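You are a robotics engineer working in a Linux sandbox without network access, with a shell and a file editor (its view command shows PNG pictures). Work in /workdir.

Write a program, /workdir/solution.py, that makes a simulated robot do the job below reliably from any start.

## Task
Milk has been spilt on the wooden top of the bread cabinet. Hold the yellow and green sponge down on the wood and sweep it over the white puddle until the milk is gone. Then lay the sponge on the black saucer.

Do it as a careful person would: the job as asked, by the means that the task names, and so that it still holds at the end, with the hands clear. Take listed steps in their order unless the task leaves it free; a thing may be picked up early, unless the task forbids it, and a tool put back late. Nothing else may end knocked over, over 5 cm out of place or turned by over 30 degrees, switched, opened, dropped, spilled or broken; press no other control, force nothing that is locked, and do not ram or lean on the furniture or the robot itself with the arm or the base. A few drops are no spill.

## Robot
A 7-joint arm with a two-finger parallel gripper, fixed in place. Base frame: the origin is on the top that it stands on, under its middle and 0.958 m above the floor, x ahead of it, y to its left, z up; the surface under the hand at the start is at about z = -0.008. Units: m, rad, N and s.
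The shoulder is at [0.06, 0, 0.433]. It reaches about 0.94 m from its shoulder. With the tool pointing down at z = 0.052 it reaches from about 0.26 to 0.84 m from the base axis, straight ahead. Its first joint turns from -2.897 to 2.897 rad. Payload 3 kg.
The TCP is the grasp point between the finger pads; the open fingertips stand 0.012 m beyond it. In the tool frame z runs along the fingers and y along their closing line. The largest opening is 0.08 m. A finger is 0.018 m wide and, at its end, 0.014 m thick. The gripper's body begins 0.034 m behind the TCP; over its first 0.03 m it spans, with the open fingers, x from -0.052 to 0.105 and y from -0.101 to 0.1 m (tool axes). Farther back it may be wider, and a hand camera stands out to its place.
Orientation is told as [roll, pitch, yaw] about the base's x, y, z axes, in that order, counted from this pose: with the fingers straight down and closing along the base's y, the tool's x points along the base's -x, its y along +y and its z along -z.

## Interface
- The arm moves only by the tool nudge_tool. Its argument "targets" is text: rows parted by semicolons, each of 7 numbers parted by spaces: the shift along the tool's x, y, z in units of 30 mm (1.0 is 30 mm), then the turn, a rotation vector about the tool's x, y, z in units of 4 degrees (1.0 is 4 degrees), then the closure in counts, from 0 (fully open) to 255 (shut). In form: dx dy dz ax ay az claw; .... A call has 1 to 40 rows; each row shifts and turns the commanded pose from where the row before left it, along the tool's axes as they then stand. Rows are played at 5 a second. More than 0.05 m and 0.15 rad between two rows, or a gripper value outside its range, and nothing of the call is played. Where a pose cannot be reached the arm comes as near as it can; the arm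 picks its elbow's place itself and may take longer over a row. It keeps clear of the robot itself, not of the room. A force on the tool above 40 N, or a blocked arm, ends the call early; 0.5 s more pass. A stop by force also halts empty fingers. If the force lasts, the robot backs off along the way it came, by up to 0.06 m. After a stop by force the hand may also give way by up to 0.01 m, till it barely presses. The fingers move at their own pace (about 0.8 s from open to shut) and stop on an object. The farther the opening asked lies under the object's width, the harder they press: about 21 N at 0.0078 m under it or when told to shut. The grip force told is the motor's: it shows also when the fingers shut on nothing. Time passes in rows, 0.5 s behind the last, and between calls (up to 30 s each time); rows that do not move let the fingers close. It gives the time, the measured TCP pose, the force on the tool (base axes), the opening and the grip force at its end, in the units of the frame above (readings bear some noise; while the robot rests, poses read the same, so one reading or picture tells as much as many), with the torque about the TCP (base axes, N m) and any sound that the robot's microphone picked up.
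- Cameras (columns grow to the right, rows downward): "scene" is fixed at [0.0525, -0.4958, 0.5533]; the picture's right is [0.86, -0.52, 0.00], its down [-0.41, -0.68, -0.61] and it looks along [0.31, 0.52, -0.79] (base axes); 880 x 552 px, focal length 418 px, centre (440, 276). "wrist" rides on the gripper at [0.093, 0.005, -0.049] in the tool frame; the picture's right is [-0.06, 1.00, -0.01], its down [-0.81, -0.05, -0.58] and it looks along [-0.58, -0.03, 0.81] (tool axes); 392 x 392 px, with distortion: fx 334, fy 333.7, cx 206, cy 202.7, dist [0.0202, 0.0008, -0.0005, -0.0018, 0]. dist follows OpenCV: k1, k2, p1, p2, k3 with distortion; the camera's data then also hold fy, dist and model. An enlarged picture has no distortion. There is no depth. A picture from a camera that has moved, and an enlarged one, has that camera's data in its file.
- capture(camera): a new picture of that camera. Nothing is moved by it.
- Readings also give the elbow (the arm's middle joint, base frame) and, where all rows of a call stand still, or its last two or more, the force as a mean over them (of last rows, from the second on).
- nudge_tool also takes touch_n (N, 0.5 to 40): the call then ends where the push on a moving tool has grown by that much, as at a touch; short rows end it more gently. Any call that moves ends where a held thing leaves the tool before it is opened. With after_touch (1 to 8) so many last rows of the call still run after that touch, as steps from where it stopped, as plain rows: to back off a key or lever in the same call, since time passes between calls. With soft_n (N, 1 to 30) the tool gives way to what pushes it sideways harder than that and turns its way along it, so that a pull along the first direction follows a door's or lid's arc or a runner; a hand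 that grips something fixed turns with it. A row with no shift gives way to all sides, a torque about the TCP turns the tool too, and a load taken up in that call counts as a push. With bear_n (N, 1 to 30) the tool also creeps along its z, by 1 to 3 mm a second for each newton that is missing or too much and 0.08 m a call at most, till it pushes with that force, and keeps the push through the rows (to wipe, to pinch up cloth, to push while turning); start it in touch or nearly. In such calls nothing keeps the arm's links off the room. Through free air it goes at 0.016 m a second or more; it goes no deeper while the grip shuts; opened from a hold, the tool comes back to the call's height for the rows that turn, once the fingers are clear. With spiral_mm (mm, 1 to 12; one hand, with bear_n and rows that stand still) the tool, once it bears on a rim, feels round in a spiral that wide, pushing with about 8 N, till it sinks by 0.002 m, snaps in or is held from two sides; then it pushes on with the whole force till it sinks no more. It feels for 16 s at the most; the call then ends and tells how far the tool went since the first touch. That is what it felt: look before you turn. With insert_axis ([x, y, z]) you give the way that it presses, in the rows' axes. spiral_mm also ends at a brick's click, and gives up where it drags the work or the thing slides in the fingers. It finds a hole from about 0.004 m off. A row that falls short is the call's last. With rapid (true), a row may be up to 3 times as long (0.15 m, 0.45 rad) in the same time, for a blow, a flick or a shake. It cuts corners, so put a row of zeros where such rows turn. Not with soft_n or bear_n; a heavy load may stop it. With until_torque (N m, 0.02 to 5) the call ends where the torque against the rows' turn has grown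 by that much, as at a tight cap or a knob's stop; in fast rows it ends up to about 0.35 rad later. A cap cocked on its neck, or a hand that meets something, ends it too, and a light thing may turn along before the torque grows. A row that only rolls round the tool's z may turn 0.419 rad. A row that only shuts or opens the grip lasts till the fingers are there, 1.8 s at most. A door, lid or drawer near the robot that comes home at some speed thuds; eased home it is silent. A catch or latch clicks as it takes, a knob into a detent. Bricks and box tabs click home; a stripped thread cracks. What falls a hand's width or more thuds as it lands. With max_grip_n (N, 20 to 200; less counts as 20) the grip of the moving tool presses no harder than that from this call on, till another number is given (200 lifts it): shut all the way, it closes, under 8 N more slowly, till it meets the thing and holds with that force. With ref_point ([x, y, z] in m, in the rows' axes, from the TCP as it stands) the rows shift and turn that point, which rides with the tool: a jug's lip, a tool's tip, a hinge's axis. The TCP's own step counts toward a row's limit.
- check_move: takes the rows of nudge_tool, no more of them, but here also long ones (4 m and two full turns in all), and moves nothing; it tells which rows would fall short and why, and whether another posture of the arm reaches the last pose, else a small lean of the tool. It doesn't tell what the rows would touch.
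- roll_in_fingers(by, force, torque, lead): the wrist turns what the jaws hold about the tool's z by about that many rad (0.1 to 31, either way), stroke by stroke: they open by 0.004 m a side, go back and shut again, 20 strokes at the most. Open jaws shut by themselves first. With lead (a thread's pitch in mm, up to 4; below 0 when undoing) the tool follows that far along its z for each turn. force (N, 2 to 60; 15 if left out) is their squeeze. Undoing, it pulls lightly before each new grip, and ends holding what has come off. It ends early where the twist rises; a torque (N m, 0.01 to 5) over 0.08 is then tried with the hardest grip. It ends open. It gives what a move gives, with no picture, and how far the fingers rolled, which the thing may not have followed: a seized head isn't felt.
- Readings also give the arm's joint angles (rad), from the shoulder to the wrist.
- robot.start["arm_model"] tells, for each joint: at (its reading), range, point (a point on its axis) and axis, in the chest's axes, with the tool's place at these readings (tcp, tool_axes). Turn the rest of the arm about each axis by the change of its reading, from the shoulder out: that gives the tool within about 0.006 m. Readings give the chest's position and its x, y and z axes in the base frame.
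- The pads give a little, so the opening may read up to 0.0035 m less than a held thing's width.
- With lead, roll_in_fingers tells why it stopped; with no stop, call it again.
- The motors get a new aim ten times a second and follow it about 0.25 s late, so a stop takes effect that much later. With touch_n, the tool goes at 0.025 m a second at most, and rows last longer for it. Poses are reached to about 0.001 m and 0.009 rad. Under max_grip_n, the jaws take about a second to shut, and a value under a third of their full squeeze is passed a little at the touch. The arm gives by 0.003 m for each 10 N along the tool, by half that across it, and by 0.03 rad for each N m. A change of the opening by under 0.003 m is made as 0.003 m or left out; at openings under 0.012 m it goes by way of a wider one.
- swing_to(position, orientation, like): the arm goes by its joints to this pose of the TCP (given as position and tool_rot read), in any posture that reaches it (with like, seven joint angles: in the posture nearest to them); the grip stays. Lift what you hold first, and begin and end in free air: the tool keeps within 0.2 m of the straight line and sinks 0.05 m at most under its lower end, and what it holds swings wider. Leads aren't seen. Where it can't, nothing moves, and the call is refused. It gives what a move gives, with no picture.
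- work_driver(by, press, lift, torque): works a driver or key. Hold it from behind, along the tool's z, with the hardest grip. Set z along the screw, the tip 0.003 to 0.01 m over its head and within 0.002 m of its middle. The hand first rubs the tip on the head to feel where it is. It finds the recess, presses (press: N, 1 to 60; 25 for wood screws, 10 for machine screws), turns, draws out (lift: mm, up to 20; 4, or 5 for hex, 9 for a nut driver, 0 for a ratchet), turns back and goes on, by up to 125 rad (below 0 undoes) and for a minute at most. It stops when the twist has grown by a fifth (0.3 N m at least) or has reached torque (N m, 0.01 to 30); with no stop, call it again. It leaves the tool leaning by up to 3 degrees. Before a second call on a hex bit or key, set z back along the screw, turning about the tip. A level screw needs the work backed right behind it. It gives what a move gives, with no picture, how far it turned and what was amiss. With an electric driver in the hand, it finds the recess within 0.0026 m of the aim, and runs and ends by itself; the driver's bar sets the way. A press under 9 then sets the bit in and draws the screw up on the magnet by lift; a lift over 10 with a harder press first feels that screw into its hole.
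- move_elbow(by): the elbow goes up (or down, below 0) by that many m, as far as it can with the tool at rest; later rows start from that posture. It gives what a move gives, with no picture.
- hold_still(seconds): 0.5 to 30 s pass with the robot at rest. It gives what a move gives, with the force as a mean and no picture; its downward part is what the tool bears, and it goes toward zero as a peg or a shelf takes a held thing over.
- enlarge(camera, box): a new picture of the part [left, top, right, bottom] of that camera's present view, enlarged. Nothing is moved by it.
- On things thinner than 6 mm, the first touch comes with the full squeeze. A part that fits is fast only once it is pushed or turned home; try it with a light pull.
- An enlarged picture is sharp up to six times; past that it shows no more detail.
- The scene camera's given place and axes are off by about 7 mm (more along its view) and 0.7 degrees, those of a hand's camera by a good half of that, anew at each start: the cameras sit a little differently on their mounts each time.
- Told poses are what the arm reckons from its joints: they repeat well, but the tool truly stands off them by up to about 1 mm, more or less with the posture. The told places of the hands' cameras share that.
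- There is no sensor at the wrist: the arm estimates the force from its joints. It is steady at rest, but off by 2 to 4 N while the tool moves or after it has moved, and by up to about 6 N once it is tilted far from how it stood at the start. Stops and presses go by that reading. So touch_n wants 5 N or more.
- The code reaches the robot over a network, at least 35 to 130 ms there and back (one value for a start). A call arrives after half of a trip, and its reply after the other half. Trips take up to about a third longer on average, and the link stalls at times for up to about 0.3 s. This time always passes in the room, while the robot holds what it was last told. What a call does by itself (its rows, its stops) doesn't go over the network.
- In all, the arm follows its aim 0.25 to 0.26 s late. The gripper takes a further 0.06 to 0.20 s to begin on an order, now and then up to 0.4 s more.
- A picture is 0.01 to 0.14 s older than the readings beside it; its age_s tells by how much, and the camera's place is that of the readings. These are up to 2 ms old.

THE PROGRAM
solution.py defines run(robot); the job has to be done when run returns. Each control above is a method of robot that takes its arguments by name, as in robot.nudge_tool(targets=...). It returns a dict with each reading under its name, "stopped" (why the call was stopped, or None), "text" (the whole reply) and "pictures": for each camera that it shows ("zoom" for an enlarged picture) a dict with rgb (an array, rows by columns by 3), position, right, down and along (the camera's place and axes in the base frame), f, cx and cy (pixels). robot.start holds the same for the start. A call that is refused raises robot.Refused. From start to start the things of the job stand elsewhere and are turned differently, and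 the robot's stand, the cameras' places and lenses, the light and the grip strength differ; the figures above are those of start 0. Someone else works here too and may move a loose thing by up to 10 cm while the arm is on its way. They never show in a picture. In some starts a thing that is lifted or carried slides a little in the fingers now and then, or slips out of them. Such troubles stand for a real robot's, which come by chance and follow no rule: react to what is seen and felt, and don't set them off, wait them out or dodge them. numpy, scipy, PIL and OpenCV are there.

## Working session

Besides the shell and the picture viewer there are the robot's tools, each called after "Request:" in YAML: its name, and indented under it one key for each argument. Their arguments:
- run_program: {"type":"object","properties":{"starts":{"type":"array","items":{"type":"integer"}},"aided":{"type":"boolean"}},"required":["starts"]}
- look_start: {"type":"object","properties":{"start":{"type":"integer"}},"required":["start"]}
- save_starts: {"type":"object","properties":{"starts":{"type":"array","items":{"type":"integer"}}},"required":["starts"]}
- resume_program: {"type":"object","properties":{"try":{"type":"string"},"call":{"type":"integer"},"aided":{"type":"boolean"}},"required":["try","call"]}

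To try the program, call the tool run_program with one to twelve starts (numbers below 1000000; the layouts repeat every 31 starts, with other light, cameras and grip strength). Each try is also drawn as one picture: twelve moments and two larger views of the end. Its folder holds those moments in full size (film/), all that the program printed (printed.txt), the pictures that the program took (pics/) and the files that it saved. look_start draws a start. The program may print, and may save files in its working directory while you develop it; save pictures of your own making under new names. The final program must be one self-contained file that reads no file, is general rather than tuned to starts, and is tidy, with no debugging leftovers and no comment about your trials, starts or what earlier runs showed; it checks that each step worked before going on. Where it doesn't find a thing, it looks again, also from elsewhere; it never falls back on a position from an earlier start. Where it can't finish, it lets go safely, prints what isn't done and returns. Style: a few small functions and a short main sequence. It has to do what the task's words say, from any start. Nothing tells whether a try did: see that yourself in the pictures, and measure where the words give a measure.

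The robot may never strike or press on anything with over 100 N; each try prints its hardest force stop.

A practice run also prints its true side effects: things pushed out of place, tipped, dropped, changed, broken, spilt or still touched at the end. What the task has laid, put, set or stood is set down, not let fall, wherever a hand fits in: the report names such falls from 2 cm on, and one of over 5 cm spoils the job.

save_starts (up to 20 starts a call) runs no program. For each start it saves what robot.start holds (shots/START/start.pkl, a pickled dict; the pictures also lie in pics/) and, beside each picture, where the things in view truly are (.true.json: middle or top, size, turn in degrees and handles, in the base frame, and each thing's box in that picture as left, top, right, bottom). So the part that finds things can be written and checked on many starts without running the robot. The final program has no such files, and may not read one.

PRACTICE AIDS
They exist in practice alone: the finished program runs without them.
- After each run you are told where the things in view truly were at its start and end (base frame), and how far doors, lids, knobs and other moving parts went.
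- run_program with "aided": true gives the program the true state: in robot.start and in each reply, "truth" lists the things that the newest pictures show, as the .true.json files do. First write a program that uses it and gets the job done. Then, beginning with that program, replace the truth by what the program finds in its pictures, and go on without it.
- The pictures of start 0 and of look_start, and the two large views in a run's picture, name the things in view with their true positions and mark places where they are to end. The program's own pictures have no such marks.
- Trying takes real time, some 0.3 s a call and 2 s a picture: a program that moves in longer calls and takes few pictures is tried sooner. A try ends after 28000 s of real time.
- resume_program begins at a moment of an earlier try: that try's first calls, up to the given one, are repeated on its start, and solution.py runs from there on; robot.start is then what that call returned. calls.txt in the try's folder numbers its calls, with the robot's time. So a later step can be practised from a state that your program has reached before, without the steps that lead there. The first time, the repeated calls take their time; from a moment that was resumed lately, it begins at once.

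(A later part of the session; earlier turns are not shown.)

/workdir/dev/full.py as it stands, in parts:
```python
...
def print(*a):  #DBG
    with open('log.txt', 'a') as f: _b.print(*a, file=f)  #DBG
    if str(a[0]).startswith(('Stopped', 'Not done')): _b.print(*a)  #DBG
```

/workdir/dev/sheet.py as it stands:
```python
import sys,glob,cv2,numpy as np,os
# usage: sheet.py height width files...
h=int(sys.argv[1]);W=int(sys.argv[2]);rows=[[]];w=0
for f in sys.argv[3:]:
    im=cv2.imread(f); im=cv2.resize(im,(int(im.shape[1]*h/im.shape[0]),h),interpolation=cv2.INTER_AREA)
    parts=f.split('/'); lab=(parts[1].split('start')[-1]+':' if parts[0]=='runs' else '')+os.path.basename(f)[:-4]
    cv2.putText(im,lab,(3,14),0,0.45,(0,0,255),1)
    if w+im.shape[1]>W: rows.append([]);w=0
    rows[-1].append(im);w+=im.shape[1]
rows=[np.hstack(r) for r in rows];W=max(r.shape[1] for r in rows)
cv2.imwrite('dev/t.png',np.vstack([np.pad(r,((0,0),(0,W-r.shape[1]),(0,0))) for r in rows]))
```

```bash
cd /workdir && python3 dev/sum.py 018; grep -v "^   " runs/018_start79/log.txt | cut -c1-210 | head -70
```

```text
65 pu sa(0.85) wall(0.325>0.321,0.011) sp h T11 o4 W(l0. f0.052 c0.068) d0 sa(0.88) sa(0.86)
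66 pu sa(0.89) wall(0.452>0.461,0.011) sp h T5 o8 W(l0. f0.052 c0.068) d0 sa(0.84) sa(0.86)
67 pu sa(0.86) wall(0.272>0.306,0.012) sp h T8 o4 W(l0. f0.052 c1.) d2 d0 sa(0.91) sa(0.89)
74 pu sa(0.88) sp NOAP DRAG sp NOAP DRAG sp sp NOAP DRAG sp sp NOAP DRAG sp h T13 o6 W(l0. f0.052 c0.068) d0 sa(0.81) sa(0.83)
78 pu sa(0.89) sp NOAP DRAG sp h h T14 o5 W(l0. f0.052 c0.068) d0 sa(0.87) sa(0.91)
79 pu sa(0.87) wall(0.421>0.429,0.012) sp NOAP DRAG sp sp NOAP DRAG sp sp NOAP DRAG sp NOAP DRAG sp sp NOAP DRAG sp NOAP DRAG sp! sp NOAP DRAG sp! sp NOAP DRAG
81 pu sa(0.91) sp h T13 o-3 W(l0. f0.052 c1.) d0 sa(0.84) sa(0.88)
93 pu sa(0.89) sp h h! T5 o8 W(l0. f0.052 c0.068) d0 sa(0.86) MOVED sa(0.86) MOVED sa(0.87) MOVED sa(0.82)
94 pu sa(0.89) sp NOAP DRAG sp h T2 o8 W(l0.05 f0.02 c1.) d0 sa(0.86) sa(0.79)
104 pu sa(0.93) sp h T12 o0 W(l0. f0.052 c0.068) d0 sa(0.94) sa(0.89)
109 pu sa(0.87) sp NOAP DRAG sp! sp! sp! sp TOPPLE sp h T11 o5 W(l0. f0.052 c0.068) d0 sa(0.88) sa(0.86)
110 pu sa(0.81) wall(0.420>0.429,0.012) sp NOAP DRAG sp h h T6 o10 W(l0. f0.052 c1.) d4 d0 sa(0.68) MOVED sa(0.74) MOVED sa(0.77) MOVED sa(0.79)
  t8 5 {'touch_n': 12} [-1.179  0.332  0.245  1.378 -0.005] F [-0.2, -1.4, -0.3] g 0.08 0.1 q [-1.2 -0.3 -0.   2.9 -0.   0.5 -1.4]  []
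locate puddle [ 0.306 -0.29 ] -> [ 0.307 -0.274] 
clutter 0 inf
  t12 9 {} [-0.363  0.326  0.259  1.473  0.059] F [-1.3, 0.2, -2.4] g 0.08 0.0 q [-0.6 -0.3  0.3  2.9  0.2  0.6 -1.6]  []
  t14 7 {} [0.289 0.26  0.171 1.551 0.346] F [-0.2, -0.8, 1.3] g 0.08 0.2 q [-0.3 -0.   0.6  2.9  0.   0.6 -1.6]  []
locate saucer [0.23 0.14] -> [0.232 0.144] [0.867 0.232 0.144 0.901 0.981 0.706]
  t18 9 {} [0.287 0.314 0.197 0.663 0.072] F [-2.0, 0.5, -0.2] g 0.08 0.1 q [-0.3 -0.1  0.6  2.9  0.2  0.4 -0.8]  []
measured 0.42094238563014946 0.4291806518154478 0.011564782830780867
  t22 19 {} [-1.845  0.24   0.106  0.733  0.379] F [2.1, 0.7, 0.3] g 0.08 0.1 q [-1.5  0.3 -0.2  2.9  0.3  0.4 -0.9]  []
locate sponge [ 0.011 -0.222] -> [ 0.01  -0.213  1.92   0.06 ] 
  t27 7 {} [-1.835  0.226  0.086  1.441  0.476] F [0.4, -1.8, 0.6] g 0.08 0.1 q [-2.   0.4  0.1  2.9 -0.1  0.4 -1.4]  []
  t29 7 {} [-1.819  0.211  0.066  2.163  0.6  ] F [-1.7, 0.1, 1.5] g 0.08 0.0 q [-2.1  0.5  0.2  2.8 -0.3  0.5 -2. ]  []
drag [-1.822  0.211  0.038  2.171  0.6  ] [-1.724  0.256  0.038  2.074  0.6  ]
  gap 0.03 0.03 0.1 [-1.8, 0.7, 1.0]
  t36 17 {'touch_n': 12} [-1.821  0.213  0.034  2.165  0.596] F [-0.2, -0.1, 8.3] g 0.0292 0.1 q [-2.1  0.6  0.1  2.7 -0.3  0.4 -1.9] stopped in row 14: the force on the tool changed by as much as was asked; th
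  t38 7 {} [-1.725  0.252  0.035  2.072  0.612] F [-3.4, 10.4, 14.9] g 0.028 0.0 q [-2.   0.6  0.2  2.6 -0.3  0.6 -1.9]  []
  t39 3 {} [-1.722  0.254  0.067  2.075  0.605] F [-0.3, 2.0, -2.0] g 0.03 0.1 q [-2.   0.5  0.2  2.7 -0.3  0.6 -1.9]  []
  gap 0.08 0.08 0.0 [-0.4, 1.9, -2.1]
  t45 5 {} [-1.786  0.291  0.104  2.043  0.156] F [-0.3, 2.6, -1.2] g 0.08 0.1 q [-1.7  0.3 -0.   2.9  0.   0.1 -2.1]  []
locate sponge [ 0.023 -0.261] -> [ 0.005 -0.213  1.811  0.06 ] 
  t47 2 {} [-1.916  0.254  0.104  2.115  0.308] F [-0.9, -0.3, -0.7] g 0.08 0.1 q [-1.9  0.3 -0.   2.9  0.1  0.3 -2.2]  []
locate sponge [ 0.005 -0.213] -> [ 0.003 -0.21   1.812  0.06 ] 
  t49 3 {} [-1.859  0.21   0.065  2.099  0.607] F [-0.1, 0.4, 0.0] g 0.08 0.1 q [-1.8  0.5 -0.   2.8  0.   0.5 -2.1]  []
drag [-1.86   0.21   0.038  2.101  0.6  ] [-1.757  0.254  0.038  1.998  0.6  ]
  gap 0.03 0.0296 0.0 [-0.1, 0.5, -0.1]
  t56 17 {'touch_n': 12} [-1.858  0.211  0.036  2.1    0.6  ] F [0.2, 0.0, 9.2] g 0.0288 0.1 q [-1.8  0.6 -0.   2.7  0.   0.4 -2.1] stopped in row 14: the force on the tool changed by as much as was asked; the 
  t58 7 {} [-1.76   0.253  0.037  2.006  0.612] F [-5.2, 5.6, 13.5] g 0.0288 0.1 q [-1.7  0.6 -0.   2.6  0.   0.5 -2. ]  []
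  t59 3 {} [-1.756  0.251  0.067  2.001  0.607] F [0.1, 0.0, -3.9] g 0.0296 0.0 q [-1.7  0.5 -0.   2.7  0.   0.6 -2. ]  []
  gap 0.08 0.08 0.1 [-0.4, -0.6, -4.1]
  t64 5 {} [-1.818  0.277  0.098  2.035  0.108] F [0.0, 0.5, -0.9] g 0.08 0.1 q [-1.8  0.3  0.   2.9  0.  -0.  -2.1]  []
locate sponge [ 0.015 -0.258] -> [ 0.002 -0.205  1.841  0.06 ] 
  t66 6 {} [-1.951  0.244  0.107  1.559  0.354] F [0.4, -0.6, -0.6] g 0.08 0.1 q [-1.7  0.3 -0.2  2.9  0.2  0.3 -1.7]  []
locate sponge [ 0.002 -0.205] -> [ 0.001 -0.199  1.845  0.06 ] 
  t69 8 {} [-1.933  0.231  0.094  0.763  0.433] F [-1.3, -0.2, 0.2] g 0.08 0.0 q [-1.6  0.3 -0.3  2.9  0.4  0.4 -1. ]  []
  t73 8 {} [-1.916  0.218  0.081 -0.08   0.501] F [-3.1, -1.2, 0.3] g 0.08 0.0 q [-1.7  0.4 -0.1  2.8  0.2  0.4 -0.1]  []
  t75 8 {} [-1.9    0.203  0.065 -0.966  0.597] F [-1.3, 0.4, -1.7] g 0.08 0.1 q [-1.5  0.5 -0.2  2.8  0.4  0.5  0.7]  []
drag [-1.898  0.203  0.038 -0.969  0.6  ] [-1.703  0.23   0.038 -1.165  0.6  ]
  gap 0.03 0.03 0.0 [-1.4, 0.0, -1.7]
  t81 17 {'touch_n': 12} [-1.902  0.204  0.037 -0.965  0.588] F [-1.1, -0.4, 7.2] g 0.0296 0.1 q [-1.6  0.6 -0.2  2.7  0.5  0.4  0.6] stopped in row 13: the force on the tool changed by as much as was asked; th
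  t84 9 {} [-1.705  0.227  0.038 -1.162  0.607] F [-7.0, 4.7, 11.3] g 0.0284 0.1 q [-1.3  0.6 -0.2  2.7  0.4  0.5  0.9]  []
  t85 3 {} [-1.7    0.228  0.067 -1.162  0.61 ] F [0.2, 0.9, -3.6] g 0.03 0.0 q [-1.3  0.5 -0.3  2.7  0.4  0.6  0.9]  []
  gap 0.08 0.08 0.1 [0.1, 1.1, -3.5]
  t91 4 {} [-1.574  0.264  0.112 -1.259  0.238] F [-1.6, 0.3, -0.2] g 0.08 0.0 q [-1.5  0.2 -0.   2.9  0.1  0.2  1.2]  []
locate sponge [ 0.036 -0.234] -> [ 0.01  -0.209  2.083  0.06 ] 
  t95 11 {} [-1.659  0.245  0.096 -0.058  0.362] F [0.0, 0.5, 1.3] g 0.08 0.0 q [-1.9  0.3  0.2  2.9 -0.2  0.3  0.2]  []
  t98 11 {} [-1.737  0.227  0.081  1.059  0.468] F [-0.1, -1.1, 0.7] g 0.08 0.0 q [-2.2  0.4  0.3  2.8 -0.5  0.4 -0.7]  []
  t102 12 {} [-1.828  0.207  0.065  2.339  0.605] F [0.5, 0.0, -0.6] g 0.08 0.1 q [-2.1  0.5  0.2  2.8 -0.3  0.5 -2.2]  []
drag [-1.827  0.207  0.038  2.339  0.6  ] [-1.73   0.252  0.038  2.242  0.6  ]
  gap 0.03 0.0296 0.0 [0.5, 0.4, -0.4]
  t108 17 {'touch_n': 12} [-1.822  0.208  0.035  2.342  0.599] F [-2.3, 1.6, 7.4] g 0.0292 0.0 q [-2.   0.6  0.1  2.7 -0.3  0.4 -2.1] stopped in row 14: the force on the tool changed by as much as was asked; th
  t110 7 {} [-1.735  0.249  0.036  2.237  0.611] F [-0.8, 4.8, 11.4] g 0.0288 0.1 q [-1.9  0.6  0.1  2.6 -0.3  0.5 -2.1]  []
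  t112 3 {} [-1.734  0.25   0.068  2.24   0.601] F [-0.5, -1.8, -2.5] g 0.0296 0.0 q [-2.   0.5  0.2  2.7 -0.2  0.6 -2.1]  []
  gap 0.08 0.08 0.0 [-0.5, -1.8, -2.5]
  t116 5 {} [-1.816  0.282  0.108  2.22   0.08 ] F [-0.8, -0.4, -1.5] g 0.08 0.0 q [-1.9  0.3 -0.   2.9 -0.3 -0.  -2. ]  []
locate sponge [ 0.022 -0.257] -> [-0.002 -0.199  1.948  0.06 ] 
  t119 3 {} [-1.969  0.252  0.103  2.14   0.28 ] F [0.6, -1.1, 0.6] g 0.08 0.1 q [-2.   0.3  0.   2.9 -0.   0.2 -2.1]  []
locate sponge [-0.002 -0.199] -> [-0.006 -0.196  1.955  0.06 ] 
  t123 9 {} [-1.957  0.235  0.09   1.154  0.386] F [-1.2, -1.6, 0.8] g 0.08 0.1 q [-1.7  0.3 -0.2  2.9  0.3  0.3 -1.3]  []
  t127 10 {} [-1.936  0.217  0.078  0.146  0.496] F [-0.2, -0.5, 0.0] g 0.08 0.1 q [-1.7  0.4 -0.2  2.8  0.3  0.4 -0.4]  []
  t131 9 {} [-1.921  0.2    0.066 -0.839  0.601] F [-1.1, -0.2, 1.0] g 0.08 0.0 q [-1.6  0.5 -0.2  2.8  0.3  0.5  0.6]  []
drag [-1.92   0.2    0.038 -0.837  0.6  ] [-1.848  0.226  0.038 -1.209  0.6  ]
  gap 0.03 0.03 0.1 [-1.1, -0.2, 1.0]
  t138 17 {'touch_n': 12} [-1.919  0.201  0.035 -0.837  0.599] F [-0.6, 1.1, 8.6] g 0.0292 0.0 q [-1.7  0.6 -0.1  2.8  0.3  0.4  0.6]  []
  t139 3 {} [-1.919  0.2    0.068 -0.84   0.599] F [-0.9, 0.1, -2.1] g 0.03 0.1 q [-1.7  0.5 -0.2  2.8  0.3  0.5  0.6]  []
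  gap 0.08 0.08 0.0 [-0.5, 1.4, -1.5]
  t144 3 {} [-1.751  0.26   0.117 -0.88   0.386] F [-1.9, 1.0, -1.6] g 0.08 0.0 q [-1.7  0.2 -0.   2.9  0.   0.4  0.9]  []
locate sponge [ 0.    -0.226] -> [ 0.007 -0.191  1.961  0.06 ] 
  t147 3 {} [-1.884  0.196  0.065 -0.868  0.598] F [1.1, -1.2, -0.2] g 0.08 0.1 q [-1.8  0.5 -0.   2.8  0.1  0.4  0.8]  []
drag [-1.885  0.195  0.038 -0.866  0.6  ] [-1.55   0.232  0.038 -1.201  0.6  ]
  gap 0.03 0.0304 0.0 [0.9, -0.9, 0.5]
```

View /workdir/runs/018_start79/film.png

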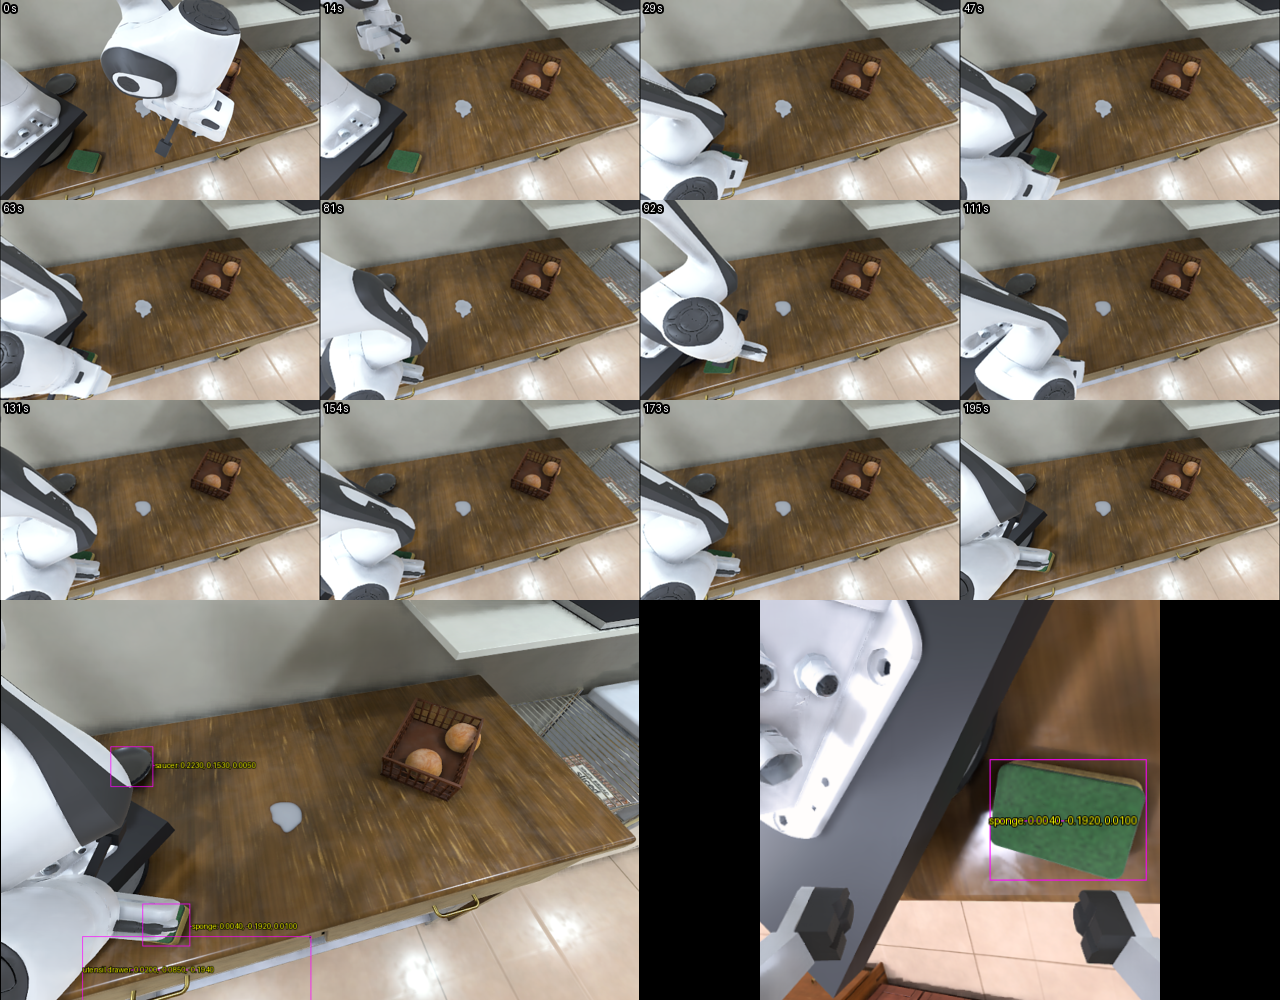

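```bash
cd /workdir && cat > dev/drags.py <<'EOF'
import glob,re,sys,numpy as np
np.set_printoptions(precision=3,suppress=True,linewidth=200)
num=lambda s:np.array(re.findall(r'-?\d+\.?\d*',s),float)
P=lambda s:np.array([0.06+s[1]*np.cos(s[0]),s[1]*np.sin(s[0])])
wrap=lambda a,p=2*np.pi:(a+p/2)%p-p/2
for f in sorted(glob.glob('runs/%s*/log.txt'%(sys.argv[1] if len(sys.argv)>1 else '0'))):
    L=open(f).read().split('\n')
    for i,l in enumerate(L):
        if l.startswith('drag'):
            a=num(l)
            if len(a)!=10: continue
            a,b=a[:5],a[5:]
            pre=[x for x in L[:i] if re.match(r'(locate sponge|hover)',x) and 'None' not in x]
            post=[x for x in L[i:] if re.match(r'locate sponge',x) and 'None' not in x]
            if not post: continue
            g=lambda x:num(x.split('->')[-1])
            s0,s1=g(pre[-1]),g(post[0]);plan=P(b)-P(a);act=s1[:2]-s0[:2]
            u=plan/max(np.linalg.norm(plan),1e-6)
            T=[x for x in L[i:i+6] if x.startswith('  t')]
            F=[num(re.search(r'F \[[^\]]*\]',x)[0]) for x in T[:2]];z=num(T[0].split('}')[1])[2]
            print(f[5:-8].ljust(13),'lean %.2f spin %5.2f twist %5.2f | way-az %5.2f way-long %5.2f | plan %2.0f turn %5.2f | got %3.0f side %3.0f turn %5.2f w %s| z %.0f'%(a[4],a[3],wrap(a[0]+a[3]-s0[2]-np.pi/2,np.pi),wrap(np.arctan2(u[1],u[0])-a[0]),wrap(np.arctan2(u[1],u[0])-s0[2],np.pi),1000*np.linalg.norm(plan),b[0]+b[3]-a[0]-a[3],1000*act@u,1000*(u[0]*act[1]-u[1]*act[0]),wrap(s1[2]-s0[2],np.pi),s1[3:],z*1000),F[0][2],'Fxy %.1f Fz %.1f'%(np.hypot(*F[1][:2]),F[1][2]))
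EOF
python3 dev/drags.py
```

```text
007_start1    lean 0.30 spin  2.07 twist -0.40 | way-az -0.88 way-long  1.36 | plan  0 turn  0.90 | got   0 side   0 turn  0.64 w []| z 32 5.4 Fxy 0.6 Fz 4.6
007_start16   lean 0.30 spin  3.20 twist -0.00 | way-az  1.35 way-long -0.28 | plan 50 turn -0.30 | got  45 side  -3 turn -0.29 w []| z 39 8.8 Fxy 5.4 Fz 8.7
007_start16   lean 0.30 spin  2.64 twist -0.00 | way-az -0.71 way-long  1.37 | plan 50 turn  0.00 | got  44 side  -1 turn  0.01 w []| z 41 6.7 Fxy 4.5 Fz 6.2
008_start1    lean 0.30 spin  2.87 twist  0.40 | way-az -0.88 way-long  1.36 | plan  0 turn -0.90 | got   0 side  -0 turn -0.67 w []| z 32 5.0 Fxy 4.0 Fz 6.2
008_start1    lean 0.00 spin  2.67 twist  0.80 | way-az -0.82 way-long -1.11 | plan  0 turn -0.60 | got   0 side   0 turn -0.56 w []| z 32 5.2 Fxy 1.2 Fz 5.4
008_start12   lean 0.30 spin  3.14 twist -0.40 | way-az  1.57 way-long -0.40 | plan 150 turn -0.60 | got  38 side  10 turn -0.57 w []| z 40 6.2 Fxy 4.2 Fz 11.3
008_start12   lean 0.30 spin  3.17 twist  0.40 | way-az  1.68 way-long  0.48 | plan 150 turn  0.30 | got 146 side  -2 turn  0.31 w []| z 38 7.3 Fxy 6.3 Fz 9.1
010_start17   lean 0.40 spin -0.60 twist  0.40 | way-az  1.07 way-long  0.50 | plan 50 turn  0.00 | got  41 side   2 turn -0.04 w []| z 36 5.8 Fxy 7.8 Fz 6.2
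011_start32   lean 0.40 spin  2.85 twist  0.40 | way-az -0.89 way-long  1.37 | plan  0 turn -1.20 | got   0 side  -0 turn -0.91 w []| z 31 7.2 Fxy 4.0 Fz 7.4
014_start43   lean 0.30 spin  3.50 twist  0.00 | way-az  0.46 way-long -1.47 | plan 50 turn  0.00 | got  14 side  -8 turn -0.01 w [0.028]| z 40 8.3 Fxy 2.7 Fz 9.4
014_start43   lean 0.60 spin  0.36 twist -0.00 | way-az  0.51 way-long -1.42 | plan 50 turn  0.00 | got  -7 side  16 turn -0.09 w [0.028]| z 40 7.8 Fxy 1.6 Fz 5.6
014_start43   lean 0.40 spin  3.36 twist  0.00 | way-az  0.41 way-long -1.37 | plan 50 turn  0.00 | got  48 side -11 turn  0.00 w [0.028]| z 38 6.5 Fxy 4.1 Fz 7.2
014_start47   lean 0.40 spin  3.19 twist  0.00 | way-az  0.59 way-long -1.03 | plan 80 turn  0.00 | got  51 side   7 turn -0.01 w [0.028]| z 40 6.9 Fxy 5.9 Fz 10.9
014_start48   lean 0.60 spin  2.16 twist -0.00 | way-az  0.52 way-long -0.07 | plan 50 turn  0.00 | got  46 side  -5 turn -0.12 w [0.028]| z 39 6.2 Fxy 7.5 Fz 9.1
014_start63   lean 0.15 spin  2.10 twist -0.40 | way-az -0.86 way-long  1.35 | plan  0 turn  0.90 | got   0 side   0 turn  0.81 w [0.028]| z 32 6.2 Fxy 1.3 Fz 5.2
017_start79   lean 0.40 spin -0.54 twist  0.40 | way-az  1.14 way-long  0.50 | plan 50 turn -0.00 | got  50 side  13 turn -0.00 w [0.06]| z 34 5.3 Fxy 8.0 Fz 8.4
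017_start80   lean 0.40 spin -1.14 twist  0.80 | way-az -0.97 way-long -0.60 | plan  0 turn  0.00 | got   0 side   0 turn  0.00 w [0.06]| z 33 9.6 Fxy 1.5 Fz 9.0
018_start109  lean 0.40 spin  3.15 twist -0.00 | way-az  0.57 way-long -1.02 | plan 80 turn  0.00 | got  53 side   2 turn -0.10 w [0.032]| z 38 8.0 Fxy 0.5 Fz 0.0
018_start110  lean 0.60 spin  2.17 twist -0.00 | way-az  0.52 way-long -0.08 | plan 50 turn  0.00 | got  49 side  -6 turn -0.14 w [0.06]| z 36 10.3 Fxy 7.2 Fz 13.8
018_start74   lean 0.60 spin  0.38 twist -0.00 | way-az  0.46 way-long -1.50 | plan 50 turn  0.30 | got   2 side   3 turn -0.05 w [0.06]| z 36 10.0 Fxy 3.1 Fz 18.7
018_start74   lean 0.40 spin  3.46 twist -0.00 | way-az  0.44 way-long -1.44 | plan 50 turn -0.60 | got  -7 side  -1 turn  0.12 w [0.06]| z 38 7.2 Fxy 3.6 Fz 12.3
018_start74   lean 0.40 spin  3.25 twist -0.40 | way-az  1.24 way-long -0.85 | plan 110 turn  0.00 | got  48 side   6 turn  0.57 w [0.06]| z 37 7.8 Fxy 3.5 Fz 9.7
018_start74   lean 0.40 spin  3.16 twist -0.80 | way-az  0.27 way-long  1.02 | plan 50 turn  0.00 | got  27 side  -2 turn  0.33 w [0.06]| z 36 9.0 Fxy 5.3 Fz 10.4
018_start78   lean 0.40 spin  3.16 twist  0.00 | way-az  0.56 way-long -1.03 | plan 80 turn -0.00 | got  76 side  -7 turn -0.02 w [0.06]| z 37 6.3 Fxy 9.1 Fz 8.3
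018_start79   lean 0.60 spin  2.17 twist -0.00 | way-az  0.52 way-long -0.08 | plan 50 turn  0.00 | got  -1 side  -5 turn -0.11 w [0.06]| z 34 8.3 Fxy 10.9 Fz 14.9
018_start79   lean 0.60 spin  2.10 twist -0.00 | way-az  0.55 way-long  0.02 | plan 50 turn  0.00 | got  -5 side   0 turn  0.03 w [0.06]| z 36 9.2 Fxy 7.6 Fz 13.5
018_start79   lean 0.60 spin -0.97 twist  0.00 | way-az  1.10 way-long  0.50 | plan 50 turn -0.00 | got  13 side  -1 turn  0.24 w [0.06]| z 37 7.2 Fxy 8.4 Fz 11.3
018_start79   lean 0.60 spin  2.34 twist -0.00 | way-az  0.51 way-long -0.26 | plan 50 turn  0.00 | got -13 side  -9 turn -0.14 w [0.06]| z 35 7.4 Fxy 4.9 Fz 11.4
018_start79   lean 0.60 spin -0.84 twist  0.00 | way-az  0.57 way-long -0.16 | plan 30 turn -0.30 | got  -2 side  14 turn  0.01 w [0.06]| z 35 8.6 Fxy 0.9 Fz -2.1
018_start79   lean 0.60 spin -0.87 twist  0.00 | way-az  1.26 way-long  0.56 | plan 80 turn -0.00 | got  -3 side   2 turn -0.01 w [0.06]| z 35 9.0 Fxy 2.0 Fz -3.1
018_start79   lean 0.60 spin -0.87 twist -0.00 | way-az  1.27 way-long  0.56 | plan 80 turn -0.00 | got   3 side  -0 turn -0.00 w [0.06]| z 38 8.8 Fxy 0.9 Fz -2.4
018_start94   lean 0.15 spin  2.90 twist  0.40 | way-az -0.86 way-long  1.35 | plan  0 turn -0.90 | got   0 side   0 turn -0.79 w [0.06]| z 31 8.0 Fxy 2.9 Fz 5.8
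```

```bash
cd /workdir && python3 dev/sheet.py 250 1500 $(ls runs/018_start109/pics/*wrist.png | sed -n 3,10p) $(ls runs/018_start74/pics/*wrist.png | sed -n 3,12p)
```

```text
(no output)
```

View /workdir/dev/t.png

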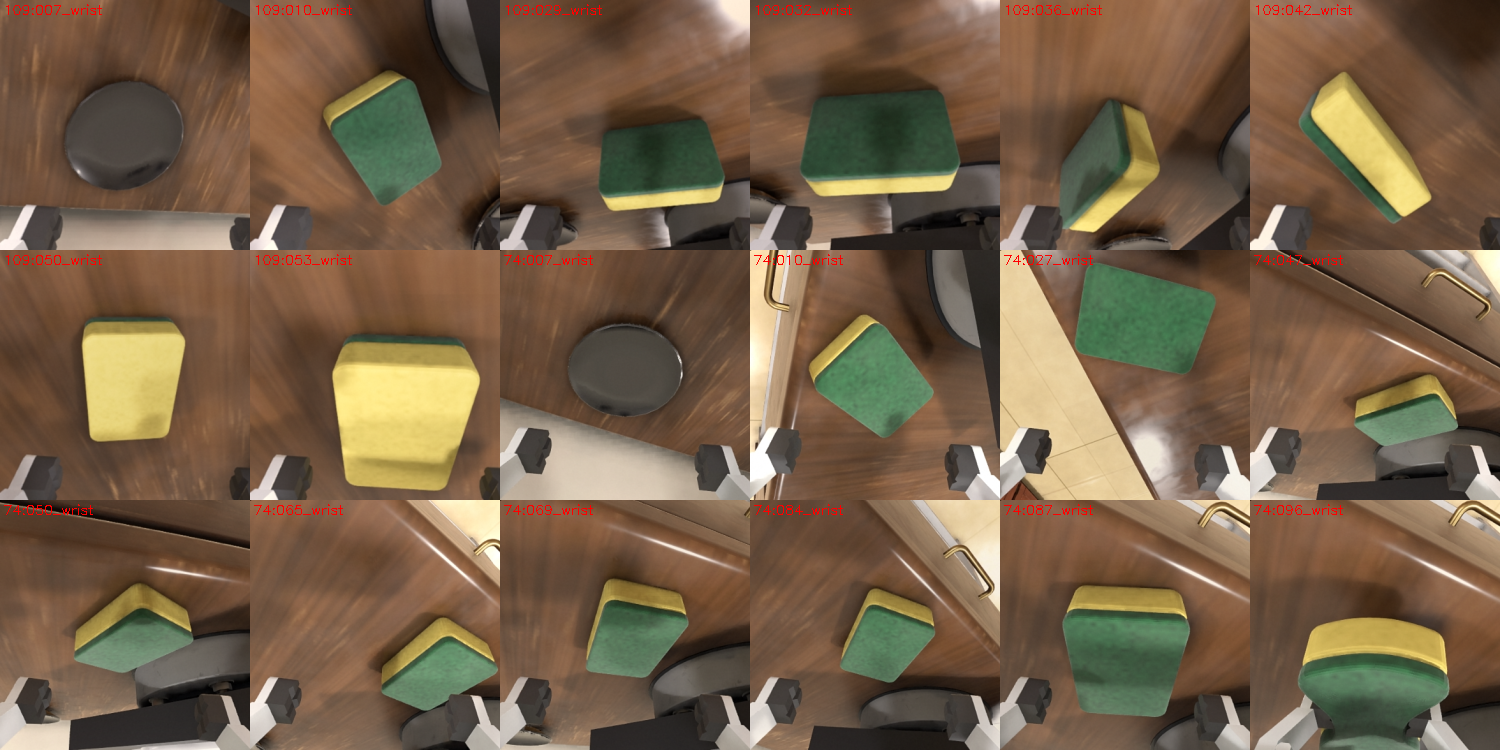

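```bash
cd /workdir && sed -n 15,32p runs/018_start79/calls.txt; echo; sed -n 10,26p runs/018_start74/calls.txt; grep -A4 -m1 "^drag" runs/018_start74/log.txt | cut -c1-120; cat > solution.py <<'EOF'
def run(robot):
    print(robot.start["position"], robot.start["ft_force"])
    for cam in ("wrist", "scene"):
        r = robot.capture(camera=cam)
        print([t for t in r.get("truth", []) if t["name"] == "sponge"])
EOF
```

```text
15 22.4 s nudge_tool
16 22.5 s capture
17 23.8 s check_move
18 25.1 s swing_to
19 27.1 s nudge_tool
20 29.1 s nudge_tool
21 31.1 s nudge_tool
22 32.2 s hold_still
23 35.7 s nudge_tool
24 37.8 s nudge_tool
25 39.1 s nudge_tool
26 41.0 s nudge_tool
27 42.1 s hold_still
28 42.2 s check_move
29 43.5 s swing_to
30 45.3 s nudge_tool
31 45.4 s capture
32 45.6 s check_move

10 11.2 s check_move
11 13.6 s nudge_tool
12 15.3 s nudge_tool
13 16.4 s hold_still
14 19.7 s nudge_tool
15 22.9 s nudge_tool
16 24.1 s nudge_tool
17 25.8 s nudge_tool
18 26.9 s hold_still
19 27.0 s check_move
20 28.3 s swing_to
21 29.7 s nudge_tool
22 29.8 s capture
23 31.6 s check_move
24 34.0 s nudge_tool
25 36.3 s nudge_tool
26 37.9 s swing_to
drag [-1.786  0.189  0.038  0.382  0.6  ] [-1.692  0.235  0.038  0.588  0.6  ]
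  gap 0.03 0.0303 0.1 [4.0, 1.3, 1.5]
  t20 17 {'touch_n': 12} [-1.784  0.191  0.036  0.384  0.593] F [3.8, 2.2, 10.0] g 0.0299 0.1 q [-1.4  0.6 -0.2  2.8  0.
  t23 13 {} [-1.692  0.234  0.038  0.58   0.609] F [1.4, 2.8, 18.7] g 0.0294 0.0 q [-1.4  0.6 -0.2  2.7  0.4  0.5 -0.8] 
  t24 3 {} [-1.691  0.233  0.066  0.585  0.607] F [3.9, 2.9, 3.1] g 0.0303 0.1 q [-1.4  0.5 -0.2  2.7  0.3  0.6 -0.8]  [
```

Request:
resume_program:
  try: "018_start79"
  call: 24
  aided: true

```text
start 79: the program ran to its end; ended at 38 s after 2 calls; force stops 0; side effects: sponge is still touched; picture: runs/019_start79/film.png
truly, at the start (base frame, m): sponge middle [0.015, -0.216, 0.01]; saucer middle [0.223, 0.153, 0.005], turned -55.0 degrees; bread roll middle [0.594, -0.5, 0.021]
truly, at the end (base frame, m): sponge middle [0.025, -0.249, 0.011]; saucer middle [0.223, 0.153, 0.005], turned -55.0 degrees; utensil drawer middle [0.02, -0.085, -0.194], slid to 0.0 (shut 0.0, open 0.34)
truly, parts that move: utensil drawer slides from 0 (shut) to 340 (open) mm: 0 at the start, 0 to 0 on the way, 0 at the end
[0.0214, -0.2495, 0.0349] [-3.4, 10.4, 14.9]
[{'name': 'sponge', 'centre': [0.025, -0.249, 0.011], 'corners': [[0.068, -0.282, 0.002], [0.04, -0.199, 0.02], [-0.017, -0.216, 0.012], [0.01, -0.299, 0.001]], 'top_z': 0.043}]
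[{'name': 'sponge', 'centre': [0.025, -0.249, 0.011], 'corners': [[0.068, -0.282, 0.002], [0.04, -0.199, 0.02], [-0.017, -0.216, 0.012], [0.01, -0.299, 0.001]], 'top_z': 0.043}]
```

Request:
resume_program:
  try: "018_start74"
  call: 15
  aided: true

```text
start 74: the program ran to its end; ended at 23 s after 2 calls; force stops 0; side effects: sponge is still touched; picture: runs/020_start74/film.png
truly, at the start (base frame, m): sponge middle [0.022, -0.195, 0.015]; saucer middle [0.44, 0.009, 0.01], turned 16.0 degrees
truly, at the end (base frame, m): sponge middle [0.028, -0.223, 0.017]; saucer middle [0.44, 0.009, 0.01], turned 16.0 degrees
truly, parts that move: utensil drawer slides from 0 (shut) to 340 (open) mm: 0 at the start, 0 to 0 on the way, 0 at the end
[0.0315, -0.2324, 0.0386] [1.4, 2.8, 18.7]
[{'name': 'sponge', 'centre': [0.028, -0.223, 0.017], 'corners': [[0.08, -0.24, 0.014], [0.059, -0.179, 0.032], [-0.024, -0.219, 0.022], [-0.008, -0.264, 0.001]], 'top_z': 0.05}]
[{'name': 'sponge', 'centre': [0.028, -0.223, 0.017], 'corners': [[0.08, -0.239, 0.014], [0.059, -0.179, 0.032], [-0.024, -0.22, 0.022], [-0.008, -0.264, 0.001]], 'top_z': 0.051}]
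```

```bash
cd /workdir && ls runs/019_start79/pics; python3 dev/sheet.py 392 1500 runs/019_start79/pics/*wrist.png runs/020_start74/pics/*wrist.png; cat > solution.py <<'EOF'
import numpy as np
from scipy.spatial.transform import Rotation
def run(robot):
    R=Rotation.from_euler("xyz", robot.start["tool_rot"]).as_matrix() @ np.diag([-1.0, 1.0, -1.0])
    up=np.array([0,0,0.002])@R/0.03
    for i in range(6):
        n=robot.nudge_tool(targets=";".join(["%.4f %.4f %.4f 0 0 0 159.4"%tuple(up)]*3))
        r = robot.capture(camera="wrist")
        print(n["position"],n["ft_force"],[(t['centre'],t['top_z']) for t in r.get("truth", []) if t["name"] == "sponge"])
EOF
```

```text
031_wrist.json
031_wrist.png
032_scene.json
032_scene.png
```

View /workdir/dev/t.png

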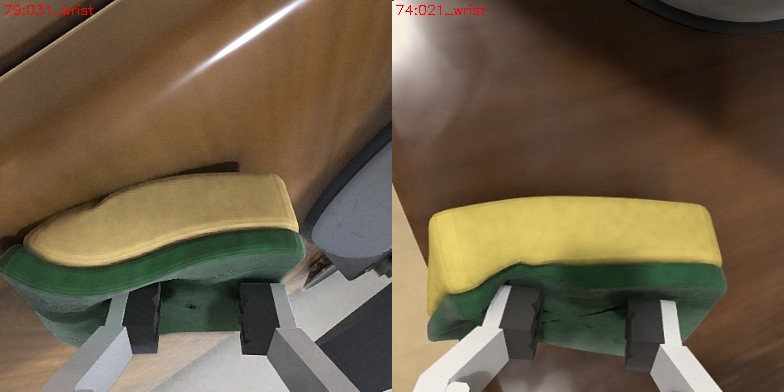

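Request:
resume_program:
  try: "018_start79"
  call: 24
  aided: true

```text
start 79: the program ran to its end; ended at 46 s after 12 calls; force stops 0; side effects: the hand isn't clear of sponge; picture: runs/021_start79/film.png
truly, at the start (base frame, m): sponge middle [0.015, -0.216, 0.01]; saucer middle [0.223, 0.153, 0.005], turned -55.0 degrees; bread roll middle [0.594, -0.5, 0.021]
truly, at the end (base frame, m): sponge middle [0.018, -0.218, 0.01]; saucer middle [0.223, 0.153, 0.005], turned -55.0 degrees; utensil drawer middle [0.02, -0.085, -0.194], slid to 0.0 (shut 0.0, open 0.34)
truly, parts that move: utensil drawer slides from 0 (shut) to 340 (open) mm: 0 at the start, 0 to 0 on the way, 0 at the end
[0.0208, -0.2507, 0.0393] [-1.3, 7.6, 8.8] [([0.025, -0.25, 0.013], 0.047)]
[0.0214, -0.2505, 0.0443] [-1.0, 5.2, 6.1] [([0.026, -0.249, 0.017], 0.053)]
[0.0214, -0.2509, 0.0503] [-0.2, 4.1, 4.9] [([0.025, -0.249, 0.021], 0.059)]
[0.0216, -0.2514, 0.0549] [-0.5, 1.1, -0.9] [([0.018, -0.218, 0.01], 0.026)]
[0.0209, -0.2514, 0.0608] [0.5, 0.8, -2.1] [([0.018, -0.218, 0.01], 0.026)]
[0.0211, -0.2513, 0.0669] [-0.2, 1.1, -1.8] [([0.018, -0.218, 0.01], 0.026)]
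```

Request:
resume_program:
  try: "018_start74"
  call: 15
  aided: true

```text
start 74: the program ran to its end; ended at 30 s after 12 calls; force stops 0; side effects: none; picture: runs/022_start74/film.png
truly, at the start (base frame, m): sponge middle [0.022, -0.195, 0.015]; saucer middle [0.44, 0.009, 0.01], turned 16.0 degrees
truly, at the end (base frame, m): sponge middle [0.022, -0.192, 0.015]; saucer middle [0.44, 0.009, 0.01], turned 16.0 degrees
[0.0313, -0.2322, 0.0425] [1.3, 2.9, 13.4] [([0.027, -0.223, 0.02], 0.055)]
[0.0314, -0.2321, 0.0474] [2.2, 1.9, 6.7] [([0.026, -0.219, 0.024], 0.059)]
[0.0314, -0.2311, 0.0527] [3.0, 1.6, 2.7] [([0.025, -0.217, 0.028], 0.063)]
[0.0315, -0.2317, 0.058] [4.1, 0.5, 1.5] [([0.022, -0.192, 0.015], 0.031)]
[0.0308, -0.2315, 0.0632] [4.6, -0.6, 1.3] [([0.022, -0.192, 0.015], 0.031)]
[0.0312, -0.2312, 0.0696] [2.3, 0.1, 1.5] [([0.022, -0.192, 0.015], 0.031)]
```

```bash
cd /workdir && cat > dev/pinch.py <<'EOF'
import numpy as np
from scipy.spatial.transform import Rotation
def run(robot):
    R=Rotation.from_euler("xyz", robot.start["tool_rot"]).as_matrix() @ np.diag([-1.0, 1.0, -1.0])
    z0=robot.start["position"][2]
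    def mv(dz,gap,step=0.003,**k):
        n=max(1,int(abs(dz)/step)+1)
        up=np.array([0,0,dz/n])@R/0.03
        return robot.nudge_tool(targets=";".join(["%.4f %.4f %.4f 0 0 0 %.1f"%(*up,255*(1-gap/0.08))]*(n if dz else 3)),**k)
    def show(tag,n):
        r = robot.capture(camera="wrist")
        print(tag,n["position"],n["ft_force"],n["finger_gap"],n["grip_force"],[(t['centre'],t['top_z']) for t in r.get("truth", []) if t["name"] == "sponge"],(n['stopped'] or '')[:50])
    for g0,g1 in GAPS:
        mv(0,g0)
        n=mv(-0.045,g0,touch_n=12);show('press %s'%g0,n);z=n["position"][2]
        mv(0,g1);n=robot.hold_still(seconds=0.5)
        n=mv(0.035,g1,0.008);show('lift',n)
        n=mv(-0.025,g1,0.008);mv(0,0.08);n=mv(z0-n["position"][2],0.08,0.01);show('free',n)
EOF
(cat dev/pinch.py; echo "GAPS=[(0.05,0.02),(0.065,0.034),(0.08,0.045),(0.035,0.012)]") > solution.py
```

```text
(no output)
```

Request:
resume_program:
  try: "018_start74"
  call: 11
  aided: true

```text
start 74: the program ran to its end; ended at 71 s after 44 calls; force stops 0; side effects: none; picture: runs/023_start74/film.png
truly, at the start (base frame, m): sponge middle [0.022, -0.195, 0.015]; saucer middle [0.44, 0.009, 0.01], turned 16.0 degrees
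truly, at the end (base frame, m): sponge middle [0.086, -0.193, 0.015]; saucer middle [0.44, 0.009, 0.01], turned 16.0 degrees
truly, parts that move: utensil drawer slides from 0 (shut) to 340 (open) mm: 0 at the start, 0 to 0 on the way, 0 at the end
press 0.05 [0.0198, -0.187, 0.0366] [3.7, 2.1, 11.3] 0.0498 0.0 [([0.021, -0.195, 0.014], 0.031)] stopped in row 14: the force on the tool changed b
lift [0.0201, -0.1859, 0.0501] [4.2, 0.2, -1.0] 0.0189 0.0 [([0.033, -0.194, 0.015], 0.031)] stopped in row 3: the held thing left the tool; th
free [0.0206, -0.1854, 0.0611] [3.9, 1.3, 0.3] 0.0797 0.1 [([0.025, -0.198, 0.015], 0.031)] 
press 0.065 [0.0199, -0.187, 0.0372] [4.2, 1.9, 8.0] 0.0648 0.1 [([0.024, -0.198, 0.014], 0.032)] stopped in row 12: the force on the tool changed b
lift [0.0202, -0.1864, 0.0503] [3.9, 0.7, -0.2] 0.033 0.2 [([0.039, -0.197, 0.015], 0.031)] stopped in row 3: the held thing left the tool; th
free [0.0207, -0.1854, 0.0605] [3.9, 1.1, 0.8] 0.0801 0.0 [([0.038, -0.196, 0.015], 0.031)] 
press 0.08 [0.0204, -0.1862, 0.0265] [4.2, 1.1, 4.0] 0.0801 0.1 [([0.038, -0.195, 0.015], 0.033)] stopped in row 15: the force on the tool changed b
lift [0.0206, -0.1859, 0.0602] [2.9, 0.4, -0.7] 0.0454 1.1 [([0.048, -0.193, 0.034], 0.065)] 
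free [0.0206, -0.1856, 0.0655] [4.9, 0.3, -0.1] 0.0801 0.1 [([0.066, -0.192, 0.015], 0.031)] 
press 0.035 [0.0207, -0.1873, 0.0259] [4.8, 1.2, 9.3] 0.035 0.7 [([0.066, -0.192, 0.015], 0.033)] stopped in row 16: the force on the tool changed b
lift [0.0212, -0.1868, 0.0589] [4.9, 1.6, 1.3] 0.0133 3.8 [([0.055, -0.194, 0.027], 0.057)] 
free [0.0211, -0.1863, 0.0651] [4.3, 1.3, 0.4] 0.0796 0.0 [([0.086, -0.193, 0.015], 0.031)]
```

```bash
cd /workdir && python3 dev/sheet.py 250 1500 runs/023_start74/pics/*wrist.png
```

```text
(no output)
```

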